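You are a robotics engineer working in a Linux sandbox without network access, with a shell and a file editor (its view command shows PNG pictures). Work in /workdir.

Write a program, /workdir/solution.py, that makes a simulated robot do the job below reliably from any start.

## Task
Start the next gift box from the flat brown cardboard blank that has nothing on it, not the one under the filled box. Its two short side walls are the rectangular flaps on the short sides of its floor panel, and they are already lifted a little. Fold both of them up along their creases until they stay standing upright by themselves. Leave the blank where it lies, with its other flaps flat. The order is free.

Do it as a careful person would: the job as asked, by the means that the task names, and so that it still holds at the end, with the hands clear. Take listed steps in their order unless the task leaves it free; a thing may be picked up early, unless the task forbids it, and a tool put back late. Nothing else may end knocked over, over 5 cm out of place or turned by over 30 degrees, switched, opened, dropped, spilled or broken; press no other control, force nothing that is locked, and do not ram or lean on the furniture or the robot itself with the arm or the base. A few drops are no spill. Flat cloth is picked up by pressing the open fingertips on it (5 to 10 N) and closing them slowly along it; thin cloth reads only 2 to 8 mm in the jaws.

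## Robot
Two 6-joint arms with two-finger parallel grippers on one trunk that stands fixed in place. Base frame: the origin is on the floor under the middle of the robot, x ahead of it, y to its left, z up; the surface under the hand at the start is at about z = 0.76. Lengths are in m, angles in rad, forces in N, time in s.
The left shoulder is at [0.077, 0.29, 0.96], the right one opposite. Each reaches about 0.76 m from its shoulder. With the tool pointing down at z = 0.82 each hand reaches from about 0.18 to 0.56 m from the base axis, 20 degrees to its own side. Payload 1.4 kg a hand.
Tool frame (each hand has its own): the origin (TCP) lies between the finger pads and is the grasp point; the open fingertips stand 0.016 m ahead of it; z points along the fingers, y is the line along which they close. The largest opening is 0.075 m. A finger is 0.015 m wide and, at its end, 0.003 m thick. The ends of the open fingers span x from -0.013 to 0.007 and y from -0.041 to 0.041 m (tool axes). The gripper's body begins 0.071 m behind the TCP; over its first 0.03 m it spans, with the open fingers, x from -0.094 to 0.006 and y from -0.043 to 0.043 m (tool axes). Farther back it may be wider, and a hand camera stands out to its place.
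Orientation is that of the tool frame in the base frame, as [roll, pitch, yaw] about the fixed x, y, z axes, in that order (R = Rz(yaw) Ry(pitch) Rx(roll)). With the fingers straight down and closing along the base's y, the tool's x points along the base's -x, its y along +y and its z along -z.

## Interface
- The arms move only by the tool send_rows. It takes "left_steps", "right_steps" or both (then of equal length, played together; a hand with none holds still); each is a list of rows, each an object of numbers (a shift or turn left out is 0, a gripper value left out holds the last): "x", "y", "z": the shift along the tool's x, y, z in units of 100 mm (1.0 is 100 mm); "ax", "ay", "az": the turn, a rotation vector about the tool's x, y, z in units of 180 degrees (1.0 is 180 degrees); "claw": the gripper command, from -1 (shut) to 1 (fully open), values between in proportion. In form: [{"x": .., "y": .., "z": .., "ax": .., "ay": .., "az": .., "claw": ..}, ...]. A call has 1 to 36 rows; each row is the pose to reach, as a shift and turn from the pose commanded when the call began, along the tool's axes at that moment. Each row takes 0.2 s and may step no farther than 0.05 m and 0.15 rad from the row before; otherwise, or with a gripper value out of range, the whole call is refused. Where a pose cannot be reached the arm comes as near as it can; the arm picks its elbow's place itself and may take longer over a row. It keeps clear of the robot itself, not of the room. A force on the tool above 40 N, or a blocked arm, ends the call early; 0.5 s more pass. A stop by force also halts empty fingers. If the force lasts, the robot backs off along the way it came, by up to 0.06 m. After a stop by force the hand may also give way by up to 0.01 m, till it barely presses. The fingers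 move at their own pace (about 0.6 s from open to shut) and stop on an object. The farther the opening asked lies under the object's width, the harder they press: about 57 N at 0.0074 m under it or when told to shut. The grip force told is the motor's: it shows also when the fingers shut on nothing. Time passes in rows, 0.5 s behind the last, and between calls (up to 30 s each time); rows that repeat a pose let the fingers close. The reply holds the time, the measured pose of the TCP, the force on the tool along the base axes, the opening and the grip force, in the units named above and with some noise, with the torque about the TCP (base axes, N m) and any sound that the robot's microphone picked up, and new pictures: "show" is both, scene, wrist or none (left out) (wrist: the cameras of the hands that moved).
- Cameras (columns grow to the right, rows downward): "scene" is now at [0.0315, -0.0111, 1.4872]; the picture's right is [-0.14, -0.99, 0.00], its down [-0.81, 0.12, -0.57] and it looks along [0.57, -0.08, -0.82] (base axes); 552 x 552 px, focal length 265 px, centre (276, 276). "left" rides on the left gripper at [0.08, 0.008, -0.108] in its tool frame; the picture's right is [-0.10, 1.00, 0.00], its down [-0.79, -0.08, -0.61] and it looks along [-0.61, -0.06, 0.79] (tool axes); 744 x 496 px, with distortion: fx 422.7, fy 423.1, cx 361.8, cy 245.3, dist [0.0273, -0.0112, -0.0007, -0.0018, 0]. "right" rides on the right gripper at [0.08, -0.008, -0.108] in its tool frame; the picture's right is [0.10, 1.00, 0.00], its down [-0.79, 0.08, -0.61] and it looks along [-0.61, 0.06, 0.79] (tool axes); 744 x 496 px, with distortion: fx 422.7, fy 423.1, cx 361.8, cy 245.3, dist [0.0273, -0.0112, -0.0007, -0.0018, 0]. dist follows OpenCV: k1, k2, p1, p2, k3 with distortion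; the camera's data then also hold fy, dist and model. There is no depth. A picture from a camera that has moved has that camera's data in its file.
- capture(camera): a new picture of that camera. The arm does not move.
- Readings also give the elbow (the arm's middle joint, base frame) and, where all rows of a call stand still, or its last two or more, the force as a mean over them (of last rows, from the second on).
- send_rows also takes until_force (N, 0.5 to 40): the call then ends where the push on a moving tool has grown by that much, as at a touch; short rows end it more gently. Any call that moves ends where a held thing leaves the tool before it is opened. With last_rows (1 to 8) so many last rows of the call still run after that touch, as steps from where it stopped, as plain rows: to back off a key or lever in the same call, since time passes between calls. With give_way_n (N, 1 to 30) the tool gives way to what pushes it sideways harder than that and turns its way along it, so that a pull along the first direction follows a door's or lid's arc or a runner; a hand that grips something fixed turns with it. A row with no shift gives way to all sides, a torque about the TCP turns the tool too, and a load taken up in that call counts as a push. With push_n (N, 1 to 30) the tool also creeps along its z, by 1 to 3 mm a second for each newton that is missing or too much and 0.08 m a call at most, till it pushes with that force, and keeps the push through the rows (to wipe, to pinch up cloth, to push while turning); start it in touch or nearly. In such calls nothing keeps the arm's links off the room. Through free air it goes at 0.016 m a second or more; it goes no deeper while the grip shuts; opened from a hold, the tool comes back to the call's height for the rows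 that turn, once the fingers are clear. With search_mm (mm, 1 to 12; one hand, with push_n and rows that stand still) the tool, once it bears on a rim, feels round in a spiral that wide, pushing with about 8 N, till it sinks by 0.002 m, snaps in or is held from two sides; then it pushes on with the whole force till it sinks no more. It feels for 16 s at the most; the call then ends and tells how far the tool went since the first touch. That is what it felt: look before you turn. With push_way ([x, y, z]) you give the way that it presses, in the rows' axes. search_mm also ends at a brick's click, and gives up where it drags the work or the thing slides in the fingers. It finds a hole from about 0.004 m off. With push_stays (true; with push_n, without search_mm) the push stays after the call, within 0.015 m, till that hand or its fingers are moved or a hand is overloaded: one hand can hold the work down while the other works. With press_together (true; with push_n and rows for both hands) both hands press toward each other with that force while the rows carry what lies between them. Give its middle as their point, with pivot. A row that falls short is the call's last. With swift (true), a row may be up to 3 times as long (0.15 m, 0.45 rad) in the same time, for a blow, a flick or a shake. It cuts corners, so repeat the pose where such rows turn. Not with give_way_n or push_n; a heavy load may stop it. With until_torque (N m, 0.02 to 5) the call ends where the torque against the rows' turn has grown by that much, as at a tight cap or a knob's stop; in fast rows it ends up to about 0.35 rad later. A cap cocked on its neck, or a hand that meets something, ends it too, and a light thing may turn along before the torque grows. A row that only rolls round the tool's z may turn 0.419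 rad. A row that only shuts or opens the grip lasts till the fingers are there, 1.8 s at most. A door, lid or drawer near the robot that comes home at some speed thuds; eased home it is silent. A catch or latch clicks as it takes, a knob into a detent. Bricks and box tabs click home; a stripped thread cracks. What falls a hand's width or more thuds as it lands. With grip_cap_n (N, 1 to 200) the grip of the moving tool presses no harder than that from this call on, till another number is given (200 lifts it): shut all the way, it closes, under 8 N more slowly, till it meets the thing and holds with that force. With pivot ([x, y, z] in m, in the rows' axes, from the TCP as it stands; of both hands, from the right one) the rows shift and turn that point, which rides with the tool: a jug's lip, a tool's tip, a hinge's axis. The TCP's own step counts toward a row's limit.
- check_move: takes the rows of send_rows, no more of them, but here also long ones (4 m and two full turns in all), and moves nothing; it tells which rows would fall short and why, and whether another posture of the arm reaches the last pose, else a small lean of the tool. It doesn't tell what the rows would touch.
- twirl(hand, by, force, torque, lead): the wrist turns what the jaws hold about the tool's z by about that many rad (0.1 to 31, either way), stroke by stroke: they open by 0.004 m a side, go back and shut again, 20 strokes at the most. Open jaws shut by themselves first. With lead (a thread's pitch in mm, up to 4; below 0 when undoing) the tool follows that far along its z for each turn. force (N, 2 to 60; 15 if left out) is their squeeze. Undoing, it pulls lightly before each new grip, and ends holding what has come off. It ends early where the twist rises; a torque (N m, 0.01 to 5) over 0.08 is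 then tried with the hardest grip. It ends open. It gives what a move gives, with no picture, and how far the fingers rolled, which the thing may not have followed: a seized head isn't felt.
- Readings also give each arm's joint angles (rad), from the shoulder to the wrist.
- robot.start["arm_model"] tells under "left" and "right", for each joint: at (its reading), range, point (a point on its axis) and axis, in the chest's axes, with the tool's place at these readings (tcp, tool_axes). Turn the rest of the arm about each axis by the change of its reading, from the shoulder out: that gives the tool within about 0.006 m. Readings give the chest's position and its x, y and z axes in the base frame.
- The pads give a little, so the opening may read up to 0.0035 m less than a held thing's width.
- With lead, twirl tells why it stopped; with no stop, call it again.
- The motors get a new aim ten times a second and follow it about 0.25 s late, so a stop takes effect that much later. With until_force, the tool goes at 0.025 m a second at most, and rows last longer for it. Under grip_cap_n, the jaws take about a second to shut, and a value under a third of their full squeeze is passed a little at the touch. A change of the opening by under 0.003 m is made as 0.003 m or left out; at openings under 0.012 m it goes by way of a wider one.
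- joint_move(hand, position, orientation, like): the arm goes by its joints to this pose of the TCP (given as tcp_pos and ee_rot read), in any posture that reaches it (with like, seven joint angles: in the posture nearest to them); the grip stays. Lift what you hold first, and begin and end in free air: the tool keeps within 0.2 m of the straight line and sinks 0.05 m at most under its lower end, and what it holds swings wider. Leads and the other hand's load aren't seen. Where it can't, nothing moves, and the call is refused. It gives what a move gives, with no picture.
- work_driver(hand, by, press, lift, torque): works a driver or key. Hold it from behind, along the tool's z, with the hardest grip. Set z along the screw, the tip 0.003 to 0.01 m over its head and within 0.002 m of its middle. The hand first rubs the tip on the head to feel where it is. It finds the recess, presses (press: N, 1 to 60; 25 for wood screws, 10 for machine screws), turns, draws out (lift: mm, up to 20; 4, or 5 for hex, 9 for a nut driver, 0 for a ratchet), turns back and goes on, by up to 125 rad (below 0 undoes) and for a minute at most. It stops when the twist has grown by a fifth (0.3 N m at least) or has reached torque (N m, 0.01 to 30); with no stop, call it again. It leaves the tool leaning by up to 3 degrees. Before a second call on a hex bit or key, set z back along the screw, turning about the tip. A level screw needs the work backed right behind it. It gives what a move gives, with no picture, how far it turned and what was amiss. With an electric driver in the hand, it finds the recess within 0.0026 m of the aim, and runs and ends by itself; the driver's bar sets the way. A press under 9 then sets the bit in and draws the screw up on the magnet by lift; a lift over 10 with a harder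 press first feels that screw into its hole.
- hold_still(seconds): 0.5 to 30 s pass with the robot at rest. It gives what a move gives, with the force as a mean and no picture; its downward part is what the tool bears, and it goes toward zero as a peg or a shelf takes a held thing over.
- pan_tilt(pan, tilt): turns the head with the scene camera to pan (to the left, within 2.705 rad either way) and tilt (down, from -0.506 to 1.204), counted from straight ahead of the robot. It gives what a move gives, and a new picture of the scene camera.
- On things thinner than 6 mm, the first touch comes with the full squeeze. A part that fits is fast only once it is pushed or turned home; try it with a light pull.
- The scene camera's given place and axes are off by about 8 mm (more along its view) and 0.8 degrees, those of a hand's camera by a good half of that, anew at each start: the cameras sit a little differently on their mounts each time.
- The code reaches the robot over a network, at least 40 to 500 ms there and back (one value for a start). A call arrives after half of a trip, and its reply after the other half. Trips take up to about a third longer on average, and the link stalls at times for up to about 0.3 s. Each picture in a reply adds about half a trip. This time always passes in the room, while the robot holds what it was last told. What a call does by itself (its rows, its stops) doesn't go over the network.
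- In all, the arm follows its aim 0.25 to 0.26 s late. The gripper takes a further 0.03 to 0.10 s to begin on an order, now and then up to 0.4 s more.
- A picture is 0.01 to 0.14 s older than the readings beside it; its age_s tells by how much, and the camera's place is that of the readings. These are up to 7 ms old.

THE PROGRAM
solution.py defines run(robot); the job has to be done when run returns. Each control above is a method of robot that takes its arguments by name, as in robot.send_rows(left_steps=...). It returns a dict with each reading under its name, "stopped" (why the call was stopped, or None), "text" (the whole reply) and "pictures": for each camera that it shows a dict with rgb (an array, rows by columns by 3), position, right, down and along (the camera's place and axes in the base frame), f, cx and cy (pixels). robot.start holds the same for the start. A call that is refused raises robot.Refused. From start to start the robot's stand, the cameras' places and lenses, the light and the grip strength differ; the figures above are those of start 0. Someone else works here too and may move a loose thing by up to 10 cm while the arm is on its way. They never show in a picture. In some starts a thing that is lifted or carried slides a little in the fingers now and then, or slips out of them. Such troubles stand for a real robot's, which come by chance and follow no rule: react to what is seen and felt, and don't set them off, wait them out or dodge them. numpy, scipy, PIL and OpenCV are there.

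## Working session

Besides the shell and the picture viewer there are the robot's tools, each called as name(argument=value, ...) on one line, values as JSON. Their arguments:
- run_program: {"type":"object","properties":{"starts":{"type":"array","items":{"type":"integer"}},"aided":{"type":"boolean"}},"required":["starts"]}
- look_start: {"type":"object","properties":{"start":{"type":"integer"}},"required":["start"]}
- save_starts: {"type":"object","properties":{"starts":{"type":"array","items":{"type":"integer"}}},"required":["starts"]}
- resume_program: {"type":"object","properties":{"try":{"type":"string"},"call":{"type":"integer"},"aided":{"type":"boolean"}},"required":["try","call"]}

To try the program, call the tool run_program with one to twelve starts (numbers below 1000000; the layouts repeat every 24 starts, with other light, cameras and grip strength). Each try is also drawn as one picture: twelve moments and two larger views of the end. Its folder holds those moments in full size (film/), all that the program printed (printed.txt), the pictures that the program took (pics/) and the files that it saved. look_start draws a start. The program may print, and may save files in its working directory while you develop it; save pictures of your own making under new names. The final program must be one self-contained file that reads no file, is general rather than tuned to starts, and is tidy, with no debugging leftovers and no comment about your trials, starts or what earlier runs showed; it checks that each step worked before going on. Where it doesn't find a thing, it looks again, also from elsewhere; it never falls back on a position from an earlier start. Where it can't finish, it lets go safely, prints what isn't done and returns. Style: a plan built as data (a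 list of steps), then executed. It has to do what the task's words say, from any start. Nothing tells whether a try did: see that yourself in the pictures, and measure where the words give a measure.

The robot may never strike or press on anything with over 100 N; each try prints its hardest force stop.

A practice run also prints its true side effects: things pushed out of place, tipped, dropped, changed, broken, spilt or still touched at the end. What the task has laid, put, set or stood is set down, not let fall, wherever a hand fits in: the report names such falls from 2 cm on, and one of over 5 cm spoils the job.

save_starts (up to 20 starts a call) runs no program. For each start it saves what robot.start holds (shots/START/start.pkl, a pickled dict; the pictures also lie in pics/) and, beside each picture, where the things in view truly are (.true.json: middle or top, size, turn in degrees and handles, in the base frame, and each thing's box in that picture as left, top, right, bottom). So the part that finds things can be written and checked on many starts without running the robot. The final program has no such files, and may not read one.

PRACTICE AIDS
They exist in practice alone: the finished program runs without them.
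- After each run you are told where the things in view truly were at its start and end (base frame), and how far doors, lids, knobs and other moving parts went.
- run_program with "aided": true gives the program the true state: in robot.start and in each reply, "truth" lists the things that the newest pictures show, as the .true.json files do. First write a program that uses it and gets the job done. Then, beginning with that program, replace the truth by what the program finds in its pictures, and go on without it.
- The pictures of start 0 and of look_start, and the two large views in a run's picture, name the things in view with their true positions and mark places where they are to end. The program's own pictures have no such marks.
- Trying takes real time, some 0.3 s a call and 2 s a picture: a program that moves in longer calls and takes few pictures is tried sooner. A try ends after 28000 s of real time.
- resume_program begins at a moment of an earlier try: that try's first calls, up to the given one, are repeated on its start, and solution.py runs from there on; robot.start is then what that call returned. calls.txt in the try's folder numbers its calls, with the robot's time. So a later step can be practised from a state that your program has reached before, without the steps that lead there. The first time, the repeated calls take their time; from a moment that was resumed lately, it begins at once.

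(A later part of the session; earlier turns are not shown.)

```bash
cd /workdir; grep -o "TRUE.*\] -\?[0-9.]* " runs/023_start11/full.txt | sed -n '1p;$p' | cut -c1-60; grep -o "shift=[0-9]*" runs/023_start*/full.txt runs/022*/full.txt | cut -d= -f2 | tr '\n' ' '; echo; python -m pyflakes dev/main.py 2>/dev/null; awk 'length>115' dev/main.py; sed -n 1,80p dev/main.py; sed -n '/^class Stroke/,$p' dev/main.py
```

```text
TRUE L=30.2 R=29.2 [0.394, 0.091] -46.0 
TRUE L=89.8 R=90.7 [0.401, 0.091] -45.0 
6 4 3 4 4 4 1 1 0 1 0 0 0 0 3 5 3 1 1 0 1 5 4 2 0 1 0 0 0 4 19 9 5 2 2 1 1 2 2 3 1 1 0 0 6 20 4 3 1 2 4 3 1 1 0 0 0 0 4 20 3 3 1 1 2 3 3 2 1 0 0 0 1 18 9 2 1 2 3 3 1 0 0 0 1 0 0 11 
"""Folds the two short side walls of the bare gift-box blank upright.

The head camera finds the blank by its die-cut outline. For each wall, a hand's
camera then fits a model of the blank to its pictures, which tells where the
fingertip is and how far the wall has turned. The shut fingers get under the wall
and push it up along its arc in small steps, with a look after each.
"""
from dataclasses import dataclass
from itertools import product

import cv2
import numpy as np
from numpy.linalg import inv, norm
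from scipy.spatial.transform import Rotation

PLAN = [
    ("park_hands",),
    ("find_blank",),
    ("stand_up", "right"),
    ("stand_up", "left"),
    ("check_walls",),
]
RECOVERY = [("park_hands",), ("find_blank",)]   # comes before a failed step is tried again
RETRIES = 5

UP = np.array([0.0, 0.0, 1.0])
TABLE_Z = 0.761
UPRIGHT = np.pi / 2
AIM_TOLERANCE = np.radians(1.5)      # pushing ends this near to upright
UPRIGHT_TOLERANCE = np.radians(5)    # a free wall this near to upright is done
PUSH_STEP = np.radians(10)
RISE_END = np.radians(62)            # from here on, the finger pushes level

# The blank in its own frame: origin in the middle of the floor panel, x along the
# floor's long sides, y toward the lid, z up. Wall angles count from lying flat.
HINGE_X = 0.089
HINGE_Z = -0.0009
WALL_THICKNESS = 0.001
WALL_HEIGHT = 0.0607
WALL_HALF_WIDTH = 0.0667
WALL_SIGN = {"left": -1, "right": 1}
HALF_OUTLINE_MM = [
    (0, -121.5), (6.5, -124), (9, -130.5), (148.5, -129.3), (148.5, -90.3), (138.2, -84.6),
    (124.2, -90.4), (118.6, -72), (89, -70.2), (89, 70), (119, 70.2), (122.8, 79), (134, 71.3),
    (152.7, 71), (152.7, 129), (84, 129), (107.5, 162.7), (119.2, 165.3), (118.4, 150),
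    (124, 146.8), (137, 151.5), (141.2, 158), (141.2, 206.4), (84.5, 262.5), (83, 267),
    (82, 283.8), (74.7, 289.6), (0, 289.8)]
HALF_CREASES_MM = [
    ((0, -68.4), (89, -68.4)), ((0, 68.3), (89, 68.3)), ((0, 130.3), (85, 130.3)),
    ((0, 265.3), (83, 265.3)), ((88.8, -130), (88.8, -72)), ((89, -67), (89, 67)),
    ((88.8, 71), (88.8, 129)), ((85, 132), (85, 263))]

# The shut hand in the tool frame; its sections are (z, least x, most x, half y).
HAND_SECTIONS_MM = [(16, -8, 7, 3), (-8, -25, 7, 6), (-25, -44, 7, 12), (-47, -80, 7, 23),
                    (-61, -94, 7, 25), (-62, -94, 7, 36), (-72, -94, 7, 44), (-85, -94, 7, 44)]
HAND = np.array([[(x, y, z) for x in (least, most) for y in (-half, half)]
                 for z, least, most, half in HAND_SECTIONS_MM]) / 1000
TIP = np.array([0.006, 0.0, 0.016])
TIP_THICKNESS = 0.0034
SHUT, PARTED = -1, -0.2

HOVER_HEIGHT = 0.11     # the fingertip's height over the table before and after a push
SURVEY_HEIGHT = 0.17
PARK_HEIGHT = 0.26
LEAST_HEIGHT = 0.008
ENTRY_DEPTH = 0.018     # the fingertip's depth below the wall's free edge as it goes in,
PUSH_DEPTH = 0.015      # as it pushes,
LEAST_DEPTH = 0.007     # and at which it may jam on the edge or slip over it
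STAND_OFF = 0.022       # the finger's distance from the wall while it goes down
FIRST_GAP = 0.003       # and when it begins to rise
TOUCHING_GAP = 0.001    # a gap measured up to this may be none at all

# The straighter the elbow, the farther the hand may lie from where it is read.
GOOD_BEND = 1.1
LEAST_BEND = 0.8
ELBOW_RANGE = (0.2, 2.85)   # folded farther, the hand comes near the trunk


class Setback(Exception):
    """A step did not work out; it may be tried again after a new look."""
class Stroke:
    """A push against one face of a wall, and the hand's attitude for it, in the blank's frame.

    A place is given by its distance from the crease toward the pushed face's side and by
    its height. The wall's slope counts from that side, so a push always makes it grow.
    """

    def __init__(self, wall, from_outside, along, lean, tilt):
        """`along` is the place on the crease. The fingers lean the way of the push and tilt along the crease."""
        self.wall, self.from_outside = wall, from_outside
        self.back = np.array([WALL_SIGN[wall] * (1.0 if from_outside else -1.0), 0, 0])
        self.origin = np.array([WALL_SIGN[wall] * HINGE_X, along, 0])
        crease = np.array([0, -np.sign(along), 0])
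        self.axes = tool_axes(np.tan(tilt) * crease - np.tan(lean) * self.back - UP, crease)
        self.hand = np.linspace(HAND[:-1] - TIP, HAND[1:] - TIP, 80).reshape(-1, 3) @ self.axes.T

    def slope(self, angles):
        return angles[self.wall] if self.from_outside else np.pi - angles[self.wall]

    def place(self, distance, height):
        return self.origin + self.back * distance + UP * height

    @staticmethod
    def height(slope):
        return max(WALL_HEIGHT * np.sin(slope) - ENTRY_DEPTH, LEAST_HEIGHT)

    def touch(self, slope, height):
        """The fingertip's distance at which the fingers just touch the wall."""
        points = self.hand[height + self.hand[:, 2] <= max(WALL_HEIGHT * np.sin(slope), height + 0.003)]
        return np.max((height + points[:, 2]) / np.tan(slope) - points @ self.back)

    def gap(self, tip, slope):
        return (tip - self.origin) @ self.back - self.touch(slope, tip[2])

    def contact(self, slope):
        return self.place(self.touch(slope, self.height(slope)), self.height(slope))

    def advance(self, tip, slope, goal):
        """The place at which a fingertip that is at the wall has turned it on to the goal."""
        rise = WALL_HEIGHT * (np.sin(min(goal, RISE_END)) - np.sin(min(slope, RISE_END)))
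        height = np.clip(WALL_HEIGHT * np.sin(goal) - PUSH_DEPTH, tip[2], tip[2] + rise)
        return self.place(self.touch(goal, height) + min(self.gap(tip, slope), TOUCHING_GAP), height)

    def engaged(self, tip, slope):
        """Whether the fingertip is on the pushed side of the wall and well below its edge."""
        return self.gap(tip, slope) > -0.008 and WALL_HEIGHT * np.sin(slope) - tip[2] > LEAST_DEPTH

    def entry(self, slope):
        """The place beside the wall, below its free edge, from which the push begins."""
        return self.place(WALL_HEIGHT * max(np.cos(slope), 0) + STAND_OFF, self.height(slope))

    def drawn_back(self, place, height):
        """The place at that height from which the fingers go along themselves to `place`."""
        pointing = self.axes[:, 2]
        return place + pointing * (height - place[2]) / pointing[2]


def choose_stroke(arm, blank, wall, angles):
    """The stroke that gets best under the wall while the arm's elbow stays well bent, or None."""
    def bend(stroke):
        ends = [stroke.entry(stroke.slope(angles)), stroke.contact(UPRIGHT)]
        places = ends + [stroke.drawn_back(place, HOVER_HEIGHT) for place in ends]
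        return min(GOOD_BEND, *(arm.bend(blank @ tool_with_tip_at(stroke.axes, place)) for place in places))

    near_end = np.sign(apply(inv(blank), arm.points[0])[1] - 0.1)
    tilts = [(0, 0.02), (10, 0.02), (20, 0.02), (30, 0.02), (30, 0.04), (35, 0.04), (40, 0.04)]
    best = max((Stroke(wall, angles[wall] < UPRIGHT, near_end * along, *np.radians([lean, tilt]))
                for lean, (tilt, along) in product((25, 20, 15, 10, 5), tilts)), key=bend)
    return best if bend(best) >= LEAST_BEND else None


class Guide:
    """Steers one arm by its camera. Each look corrects where the arm's readings put the blank."""

    # How far off the camera's pose may be, and how many pixels the blank's edges then.
    AFTER_SWING = np.array([0.02, 0.02, 0.015, 0.07, 0.07, 0.07]), 50
    AFTER_SHIFT = np.array([0.005, 0.005, 0.004, 0.01, 0.01, 0.015]), 20

    def __init__(self, arm, blank, angles):
        self.arm, self.blank, self.angles = arm, blank, angles
        self.skew = np.eye(3)   # turns the tool's read axes into its true ones

    @property
    def tip(self):
        return apply(inv(self.blank), self.arm.tip)

    def look(self, wall, slack, reach):
        """Finds the blank near where it should show; tells whether the wall was measured."""
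        arm = self.arm
        view = arm.view()
        view.mask_hand(arm.mount)
        camera = tool_with_tip_at(arm.tool[:3, :3] @ self.skew, arm.tip) @ arm.mount
        fit = fit_model(view, inv(self.blank) @ camera, self.angles, [wall], slack, reach)
        tool = self.blank @ fit.camera @ inv(arm.mount)
        shift, skew = arm.tip - apply(tool, TIP), arm.tool[:3, :3].T @ tool[:3, :3]
        if not fit.sound or norm(shift) > 4 * slack[0] or norm(turn_vector(skew)) > np.radians(15):
            raise Setback(f"the {arm.side} hand's camera doesn't show the blank where it was")
        self.blank, self.skew = shifted(self.blank, shift), skew
        measured = fit.measured([wall])
        self.angles.update(measured)
        return bool(measured)

    def survey(self, wall):
        """Measures the free wall from above."""
        arm = self.arm
        for share in (0.5, 1.0, 0.0):
            target = apply(self.blank, [WALL_SIGN[wall] * HINGE_X * share, 0.01, 0])
            arm.swing_to(arm.pose_facing(target))
            if self.look(wall, *self.AFTER_SWING):
                return
        raise Setback(f"the {arm.side} hand's camera doesn't show the {wall} wall")

    def go(self, *places, **options):
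        """Takes the fingertip through places in the blank's frame."""
        self.arm.shift(*(self.blank[:3, :3] @ (place - self.tip) for place in places), **options)

    def enter(self, stroke):
        """Takes the fingertip down beside the wall, and makes up for what the soft joints fall short."""
        slope = stroke.slope(self.angles)
        entry = stroke.entry(slope)
        self.arm.swing_to(self.blank @ tool_with_tip_at(stroke.axes, stroke.drawn_back(entry, HOVER_HEIGHT)))
        self.look(stroke.wall, *self.AFTER_SWING)
        self.go(stroke.drawn_back(entry, entry[2] + 0.03))
        for _ in range(6):
            self.look(stroke.wall, *self.AFTER_SHIFT)
            if abs(stroke.slope(self.angles) - slope) > np.radians(10):
                raise Setback(f"the {stroke.wall} wall is not where it was")
            if np.all(np.abs(entry - self.tip) < (0.008, 0.01, 0.004)):
                return
            self.go(entry, step=0.008, until_force=25)
        raise Setback(f"the fingers don't get down beside the {stroke.wall} wall")

    def push(self, stroke):
        """Turns the wall on in measured steps till it is upright, or the finger needs a new start.

        The finger rises with the wall's edge: one that only pushed in would shove the whole blank.
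        """
        slope = stroke.slope(self.angles)
        self.go(stroke.contact(slope) + stroke.back * FIRST_GAP + UP * self.arm.sag, step=0.006)
        for _ in range(16):
            if self.look(stroke.wall, *self.AFTER_SHIFT):
                slope = stroke.slope(self.angles)
            if slope > UPRIGHT - AIM_TOLERANCE or not stroke.engaged(self.tip, slope):
                return
            goal = slope + min(PUSH_STEP, 0.7 * (UPRIGHT - slope))
            self.go(stroke.advance(self.tip, slope, goal), step=0.003)
            slope = goal

    def fold(self, wall):
        """Pushes the wall upright from the side that it leans to, and takes the hand off it."""
        stroke = choose_stroke(self.arm, self.blank, wall, self.angles)
        if stroke is None:
            raise Setback(f"the {wall} wall is out of the {self.arm.side} arm's reach")
        self.enter(stroke)
        self.push(stroke)
        self.go(self.tip + stroke.back * 0.012, step=0.006)
        self.arm.withdraw(HOVER_HEIGHT + 0.01)


# ----------------------------------------------------------------------- job

class Job:
    """The steps that the plan names."""

    HEAD_VIEWS = [(0.0, 1.0), (0.35, 0.9), (-0.35, 0.9), (0.0, 0.7), (0.0, 1.2)]
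    HEAD_SLACK = np.array([0.04, 0.04, 0.008, 0.015, 0.015, 0.08])
    BACKDROPS = on_table([(0, 10), (0, 60), (0, -40), (0, 130)])

    def __init__(self, robot):
        self.robot = robot
        self.arms = [Arm(robot, side) for side in ("left", "right")]
        self.blank = None
        self.angles = dict.fromkeys(WALL_SIGN, np.radians(30))

    def upright(self, wall):
        return abs(self.angles[wall] - UPRIGHT) < UPRIGHT_TOLERANCE

    def arm_for(self, wall):
        """The arm on the wall's side of the blank, or the other one if only that reaches it."""
        leftward = WALL_SIGN[wall] * self.blank[1, 0]
        for arm in self.arms if leftward > 0 else self.arms[::-1]:
            if choose_stroke(arm, self.blank, wall, self.angles):
                return arm
        raise Setback(f"the {wall} wall is out of reach")

    def park_hands(self):
        for arm in self.arms:
            arm.park()

    def find_blank(self):
        """Finds the blank whose whole outline and floor lie bare; gives the walls that were measured."""
        for pan, tilt in self.HEAD_VIEWS:
            view = View(self.robot.pan_tilt(pan=pan, tilt=tilt)["pictures"]["scene"])
            rough = search_table(view, view.camera, (0.5, 0.0), 0.35, np.radians(np.arange(0, 360, 4)))
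            fit = fit_model(view, inv(rough) @ view.camera, self.angles, WALL_SIGN, self.HEAD_SLACK, 12)
            if fit.sound:
                blank = view.camera @ inv(fit.camera)
                self.blank = pose(turn(UP * np.arctan2(blank[1, 0], blank[0, 0])), [*blank[:2, 3], TABLE_Z])
                self.angles.update(fit.measured(WALL_SIGN))
                return fit.measured(WALL_SIGN)
        raise Setback("the bare blank is not in sight")

    def stand_up(self, wall):
        """Folds one wall till it is seen to stand upright with the hand off it."""
        arm = self.arm_for(wall)
        if arm.mount is None:
            arm.measure_mount(apply(self.blank, self.BACKDROPS))
        guide = Guide(arm, self.blank, self.angles)
        guide.survey(wall)
        for _ in range(4):
            if not self.upright(wall):
                guide.fold(wall)
                guide.survey(wall)
        arm.park()
        if not self.upright(wall):
            raise Setback(f"the {wall} wall doesn't stay upright")

    def check_walls(self):
        """Looks at both walls with the hands clear, and goes back to one that isn't seen to stand."""
        measured = self.find_blank()
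        for wall in WALL_SIGN:
            if wall not in measured or not self.upright(wall):
                self.stand_up(wall)

    def attempt(self, *steps):
        """Runs the steps; tells whether they all worked."""
        try:
            for name, *arguments in steps:
                getattr(self, name)(*arguments)
        except (Setback, self.robot.Refused) as setback:
            print("Setback:", setback)
            return False
        return True


def run(robot):
    job = Job(robot)
    for number, step in enumerate(PLAN):
        if not (job.attempt(step) or any(job.attempt(*RECOVERY, step) for _ in range(RETRIES))):
            job.attempt(("park_hands",))
            print("Not done:", ", ".join(" ".join(step) for step in PLAN[number:]))
            return
    print("Both side walls stand upright.")
```

```bash
cd /workdir; ls; wc dev/main.py; cat dev/main.py | sed -n 1,330p
```

```text
dev
pics
runs
shots
solution.py
start0
  819  4660 38601 dev/main.py
"""Folds the two short side walls of the bare gift-box blank upright.

The head camera finds the blank by its die-cut outline. For each wall, a hand's
camera then fits a model of the blank to its pictures, which tells where the
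fingertip is and how far the wall has turned. The shut fingers get under the wall
and push it up along its arc in small steps, with a look after each.
"""
from dataclasses import dataclass
from itertools import product

import cv2
import numpy as np
from numpy.linalg import inv, norm
from scipy.spatial.transform import Rotation

PLAN = [
    ("park_hands",),
    ("find_blank",),
    ("stand_up", "right"),
    ("stand_up", "left"),
    ("check_walls",),
]
RECOVERY = [("park_hands",), ("find_blank",)]   # comes before a failed step is tried again
RETRIES = 5

UP = np.array([0.0, 0.0, 1.0])
TABLE_Z = 0.761
UPRIGHT = np.pi / 2
AIM_TOLERANCE = np.radians(1.5)      # pushing ends this near to upright
UPRIGHT_TOLERANCE = np.radians(5)    # a free wall this near to upright is done
PUSH_STEP = np.radians(10)
RISE_END = np.radians(62)            # from here on, the finger pushes level

# The blank in its own frame: origin in the middle of the floor panel, x along the
# floor's long sides, y toward the lid, z up. Wall angles count from lying flat.
HINGE_X = 0.089
HINGE_Z = -0.0009
WALL_THICKNESS = 0.001
WALL_HEIGHT = 0.0607
WALL_HALF_WIDTH = 0.0667
WALL_SIGN = {"left": -1, "right": 1}
HALF_OUTLINE_MM = [
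    (0, -121.5), (6.5, -124), (9, -130.5), (148.5, -129.3), (148.5, -90.3), (138.2, -84.6),
    (124.2, -90.4), (118.6, -72), (89, -70.2), (89, 70), (119, 70.2), (122.8, 79), (134, 71.3),
    (152.7, 71), (152.7, 129), (84, 129), (107.5, 162.7), (119.2, 165.3), (118.4, 150),
    (124, 146.8), (137, 151.5), (141.2, 158), (141.2, 206.4), (84.5, 262.5), (83, 267),
    (82, 283.8), (74.7, 289.6), (0, 289.8)]
HALF_CREASES_MM = [
    ((0, -68.4), (89, -68.4)), ((0, 68.3), (89, 68.3)), ((0, 130.3), (85, 130.3)),
    ((0, 265.3), (83, 265.3)), ((88.8, -130), (88.8, -72)), ((89, -67), (89, 67)),
    ((88.8, 71), (88.8, 129)), ((85, 132), (85, 263))]

# The shut hand in the tool frame; its sections are (z, least x, most x, half y).
HAND_SECTIONS_MM = [(16, -8, 7, 3), (-8, -25, 7, 6), (-25, -44, 7, 12), (-47, -80, 7, 23),
                    (-61, -94, 7, 25), (-62, -94, 7, 36), (-72, -94, 7, 44), (-85, -94, 7, 44)]
HAND = np.array([[(x, y, z) for x in (least, most) for y in (-half, half)]
                 for z, least, most, half in HAND_SECTIONS_MM]) / 1000
TIP = np.array([0.006, 0.0, 0.016])
TIP_THICKNESS = 0.0034
SHUT, PARTED = -1, -0.2

HOVER_HEIGHT = 0.11     # the fingertip's height over the table before and after a push
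SURVEY_HEIGHT = 0.17
PARK_HEIGHT = 0.26
LEAST_HEIGHT = 0.008
ENTRY_DEPTH = 0.018     # the fingertip's depth below the wall's free edge as it goes in,
PUSH_DEPTH = 0.015      # as it pushes,
LEAST_DEPTH = 0.007     # and at which it may jam on the edge or slip over it
STAND_OFF = 0.022       # the finger's distance from the wall while it goes down
FIRST_GAP = 0.003       # and when it begins to rise
TOUCHING_GAP = 0.001    # a gap measured up to this may be none at all

# The straighter the elbow, the farther the hand may lie from where it is read.
GOOD_BEND = 1.1
LEAST_BEND = 0.8
ELBOW_RANGE = (0.2, 2.85)   # folded farther, the hand comes near the trunk


class Setback(Exception):
    """A step did not work out; it may be tried again after a new look."""


# ------------------------------------------------------------------ geometry

def unit(vector):
    return np.asarray(vector, float) / norm(vector)


def turn(rotation_vector):
    return cv2.Rodrigues(np.asarray(rotation_vector, float))[0]


def turn_vector(matrix):
    return Rotation.from_matrix(matrix).as_rotvec()


def pose(rotation, position):
    matrix = np.eye(4)
    matrix[:3, :3], matrix[:3, 3] = rotation, position
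    return matrix


def apply(matrix, points):
    return np.asarray(points) @ matrix[:3, :3].T + matrix[:3, 3]


def shifted(matrix, shift):
    return pose(matrix[:3, :3], matrix[:3, 3] + shift)


def distance_between(a, b):
    """How far two poses lie apart, as a length and an angle."""
    return norm(a[:3, 3] - b[:3, 3]), norm(turn_vector(a[:3, :3].T @ b[:3, :3]))


def tool_axes(pointing, heading):
    """Tool axes with the fingers along `pointing` and the camera facing along `heading`."""
    z = unit(pointing)
    x = unit(z * (heading @ z) - heading)
    return np.column_stack([x, np.cross(z, x), z])


def tool_with_tip_at(axes, tip):
    return pose(axes, tip - axes @ TIP)


# ------------------------------------------------------------ the blank's model

def on_table(points_mm):
    points = np.array(points_mm, float) / 1000
    return np.concatenate([points, np.zeros(points.shape[:-1] + (1,))], axis=-1)


def spread(segments, spacing):
    """Points along the segments, away from their ends, and the direction at each."""
    points, directions = [], []
    for a, b in segments:
        for share in np.linspace(0, 1, int(norm(b - a) / spacing) + 1)[1:-1]:
            points.append(a + (b - a) * share)
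            directions.append(unit(b - a))
    return np.array(points), np.array(directions)


OUTLINE = on_table(HALF_OUTLINE_MM + [(-x, y) for x, y in HALF_OUTLINE_MM[-2:0:-1]])
CREASES = np.concatenate([on_table(HALF_CREASES_MM), on_table(HALF_CREASES_MM) * [-1, 1, 1]])
WALL_CORNERS = np.array([[0, -1, 0], [1, -1, 0], [1, 1, 0], [0, 1, 0]]) * [WALL_HEIGHT, WALL_HALF_WIDTH, 0]
RIM_MARKS = spread(zip(OUTLINE, np.roll(OUTLINE, -1, axis=0)), 0.004)
CREASE_MARKS = spread(CREASES, 0.004)
WALL_MARKS = spread(zip(WALL_CORNERS, WALL_CORNERS[1:]), 0.003)
IS_CREASE = np.repeat([False, True, False], [len(RIM_MARKS[0]), len(CREASE_MARKS[0]), 2 * len(WALL_MARKS[0])])


def wall_frame(wall, angle):
    """A wall's outer face in the blank's frame: x from its crease to its free edge, z to its brown side."""
    sign, c, s = WALL_SIGN[wall], np.cos(angle), np.sin(angle)
    axes = np.array([[sign * c, 0, -sign * s], [0, 1, 0], [s, 0, c]])
    return pose(axes, [sign * HINGE_X, 0, HINGE_Z] - WALL_THICKNESS * axes[:, 2])


def marks(angles):
    """Points on all edges and creases of the blank, and the line's direction at each."""
    groups = [RIM_MARKS, CREASE_MARKS]
    for wall in WALL_SIGN:
        frame = wall_frame(wall, angles[wall])
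        groups.append((apply(frame, WALL_MARKS[0]), WALL_MARKS[1] @ frame[:3, :3].T))
    return tuple(np.concatenate(column) for column in zip(*groups))


def behind_wall(points, eye, frame):
    a, b = apply(inv(frame), points), apply(inv(frame), eye)
    crosses = (a[:, 2] * b[2] < 0) & (np.abs(a[:, 2]) > 1e-5)
    hit = a + (b - a) * (a[:, 2] / np.where(crosses, a[:, 2] - b[2], 1))[:, None]
    return crosses & (hit[:, 0] > 0) & (hit[:, 0] < WALL_HEIGHT) & (np.abs(hit[:, 1]) < WALL_HALF_WIDTH)


# -------------------------------------------------------------------- vision

def ramp(value, zero, one):
    return np.clip((value - zero) / (one - zero), 0, 1)


def sample(image, pixels):
    pixels = pixels.astype(np.float32)
    return cv2.remap(image, pixels[..., 0], pixels[..., 1], cv2.INTER_LINEAR)


def card_map(rgb):
    """Per pixel, 1 where it has the colour of the card's brown face and 0 elsewhere.

    Card in the shade is as dark as the fingers may be, but of a much fuller brown.
    """
    red, green, blue = np.log(rgb + 20).transpose(2, 0, 1)
    brown = ramp(red - blue, 0.03, 0.2) * ramp(red - green, 0.42, 0.28)
    sure = (brown > 0.9) & (green - blue > 0.14) & (rgb[..., 1] > 60)
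    if not sure.any():
        return np.zeros(sure.shape, np.float32)
    light = rgb[..., 1] / np.median(rgb[..., 1][sure])
    fullness = (green - blue) / np.median((green - blue)[sure])
    shaded = ramp(light, 0.12, 0.22) * ramp(fullness, 0.9, 1.1)
    return (brown * np.maximum(ramp(light, 0.35, 0.55), shaded)).astype(np.float32)


def camera_pose(picture):
    axes = np.column_stack([picture["right"], picture["down"], picture["along"]])
    return pose(Rotation.from_matrix(axes).as_matrix(), picture["position"])


class View:
    """An undistorted picture: where it shows card, how bright it is, and where it tells anything."""

    def __init__(self, picture):
        self.camera = camera_pose(picture)
        self.lens = np.array([[picture["f"], 0, picture["cx"]],
                              [0, picture.get("fy", picture["f"]), picture["cy"]], [0, 0, 1.0]])
        distortion = np.array(picture.get("dist", np.zeros(5)), float)
        rgb = cv2.undistort(np.array(picture["rgb"], np.float32), self.lens, distortion)
        rgb = cv2.GaussianBlur(rgb, (0, 0), 1.0)
        self.card = card_map(rgb)
        self.shade = np.log(rgb[..., 1] + 20)
        inside = cv2.undistort(np.ones_like(self.card), self.lens, distortion) > 0.99
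        self.known = cv2.erode(inside.astype(np.float32), np.ones((5, 5)))

    def project(self, camera, points):
        local = apply(inv(camera), points)
        return local[..., :2] / np.maximum(local[..., 2:], 1e-3) * np.diag(self.lens)[:2] + self.lens[:2, 2]

    def mask_hand(self, mount, margin=10):
        """Marks as unknown what the camera's own shut hand may hide."""
        free = np.ones(self.card.shape, np.uint8)
        for piece in zip(HAND, HAND[1:]):
            pixels = self.project(mount, np.concatenate(piece))
            cv2.fillConvexPoly(free, cv2.convexHull(pixels.astype(np.int32)), 0)
        self.known[(cv2.distanceTransform(free, cv2.DIST_L2, 3) < margin) & (self.card < 0.5)] = 0

    def fill(self, canvas, camera, corners, value):
        """Draws a flat polygon, cut off where it passes behind the camera."""
        depth = apply(inv(camera), corners)[:, 2] - 0.01
        kept = []
        for a, b, depth_a, depth_b in zip(corners, np.roll(corners, -1, axis=0), depth, np.roll(depth, -1)):
            if depth_a > 0:
                kept.append(a)
            if depth_a * depth_b < 0:
                kept.append(a + (b - a) * depth_a / (depth_a - depth_b))
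        if len(kept) > 2:
            pixels = self.project(camera, np.array(kept))
            cv2.fillPoly(canvas, [np.round(pixels * 8).astype(np.int32)], value, shift=3)

    def render(self, camera, angles):
        """The card map that the blank would give; the walls' outer faces are not brown."""
        canvas = np.zeros(self.card.shape, np.float32)
        self.fill(canvas, camera, OUTLINE, 1)
        for wall in sorted(angles, key=lambda name: WALL_SIGN[name] * camera[0, 3]):
            frame = wall_frame(wall, angles[wall])
            brown_face = apply(inv(frame), camera[:3, 3])[2] > 0
            self.fill(canvas, camera, apply(frame, WALL_CORNERS), int(brown_face))
        return canvas


def search_table(view, camera, middle, span, yaws):
    """The blank's pose on the table at which its outline best covers the card in view."""
    cell, radius = 0.005, 0.33
    steps = np.arange(-span - radius, span + radius + cell / 2, cell)
    x, y = np.meshgrid(middle[0] + steps, middle[1] + steps)
    ground = np.dstack([x, y, np.full_like(x, TABLE_Z)])
    evidence = sample((2 * view.card - 1) * view.known, view.project(camera, ground))
    size = 2 * round(radius / cell) + 1
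    wall_places = [apply(wall_frame(wall, 0), WALL_CORNERS * [1.5, 1, 1]) for wall in WALL_SIGN]
    best_score, best = -np.inf, None
    for yaw in yaws:
        axes = turn(UP * yaw)
        outline, *walls = (np.round((corners @ axes.T)[:, :2] / cell + size // 2).astype(np.int32)
                           for corners in [OUTLINE, *wall_places])
        body = cv2.fillPoly(np.zeros((size, size), np.float32), [outline], 1)
        template = cv2.fillPoly(3 * body - 2 * cv2.dilate(body, np.ones((9, 9))), walls, 0)
        _, score, _, (column, row) = cv2.minMaxLoc(cv2.matchTemplate(evidence, template, cv2.TM_CCORR))
        if score > best_score:
            best_score, best = score, pose(axes, ground[row + size // 2, column + size // 2])
    return best


def match_edges(view, camera, angles, reach):
    """Seeks each visible mark's edge or crease within `reach` pixels across it.

    Gives the marks' numbers, their normals, the pixels found and whether each was found.
    """
    half = 4
    window = np.arange(-half, half + 1)
    points, directions = marks(angles)
    pixels = view.project(camera, points)
    along = view.project(camera, points + 1e-4 * directions) - pixels
    normals = along[:, ::-1] * [1, -1] / np.maximum(norm(along, axis=1), 1e-9)[:, None]

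    across = pixels[:, None] + normals[:, None] * window[:, None]
    drawn = sample(view.render(camera, angles), across)
    before, after = drawn[:, :half - 1].mean(axis=1), drawn[:, half + 2:].mean(axis=1)
    visible = np.where(IS_CREASE, np.minimum(before, after), np.abs(before - after)) > 0.9
    visible &= (sample(view.known, across).min(axis=1) > 0.99) & (apply(inv(camera), points)[:, 2] > 0.03)
    for wall, angle in angles.items():
        visible &= ~behind_wall(points, camera[:3, 3], wall_frame(wall, angle))
    chosen = np.flatnonzero(visible)
    if not chosen.size:
        return chosen, normals[chosen], pixels[chosen], visible[chosen]
    normals = np.where((before < after)[:, None], -normals, normals)[chosen]
    pixels, crease = pixels[chosen], IS_CREASE[chosen]

    shifts = np.arange(-reach, reach + 1)
    line = pixels[:, None] + normals[:, None] * np.arange(-reach - half, reach + half + 1)[:, None]
    card, shade, known = (np.lib.stride_tricks.sliding_window_view(sample(image, line), len(window), axis=1)
                          for image in (view.card, view.shade, view.known))
    fall = card[..., :half].mean(axis=2) - card[..., half + 1:].mean(axis=2)
    darkness = np.maximum(np.minimum(shade[..., :1], shade[..., -1:]) - shade, 0)
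    dip = np.tanh(darkness[..., half] / 0.08) * np.minimum(card[..., 0], card[..., -1])
    strength = np.where(crease[:, None], dip, fall) * (known.min(axis=2) > 0.99)
    best = np.argmax(strength * (1 - 0.3 * np.abs(shifts) / (reach + half)), axis=1)
    at = np.arange(len(chosen)), best
    fine = np.where(crease, darkness[at] @ window / (darkness[at].sum(axis=1) + 1e-9),
                    card[at].sum(axis=1) - half - 0.5)
    return chosen, normals, pixels + normals * (shifts[best] + fine)[:, None], strength[at] > 0.45


@dataclass
class Fit:
    """The model laid over a view: the camera's pose in the blank's frame, and the wall angles."""
    camera: np.ndarray
    angles: dict
    doubts: dict    # each angle's standard deviation
    hits: int       # marks that lie on an edge or crease
    share: float    # the share of the visible edges' marks that do

    @property
```

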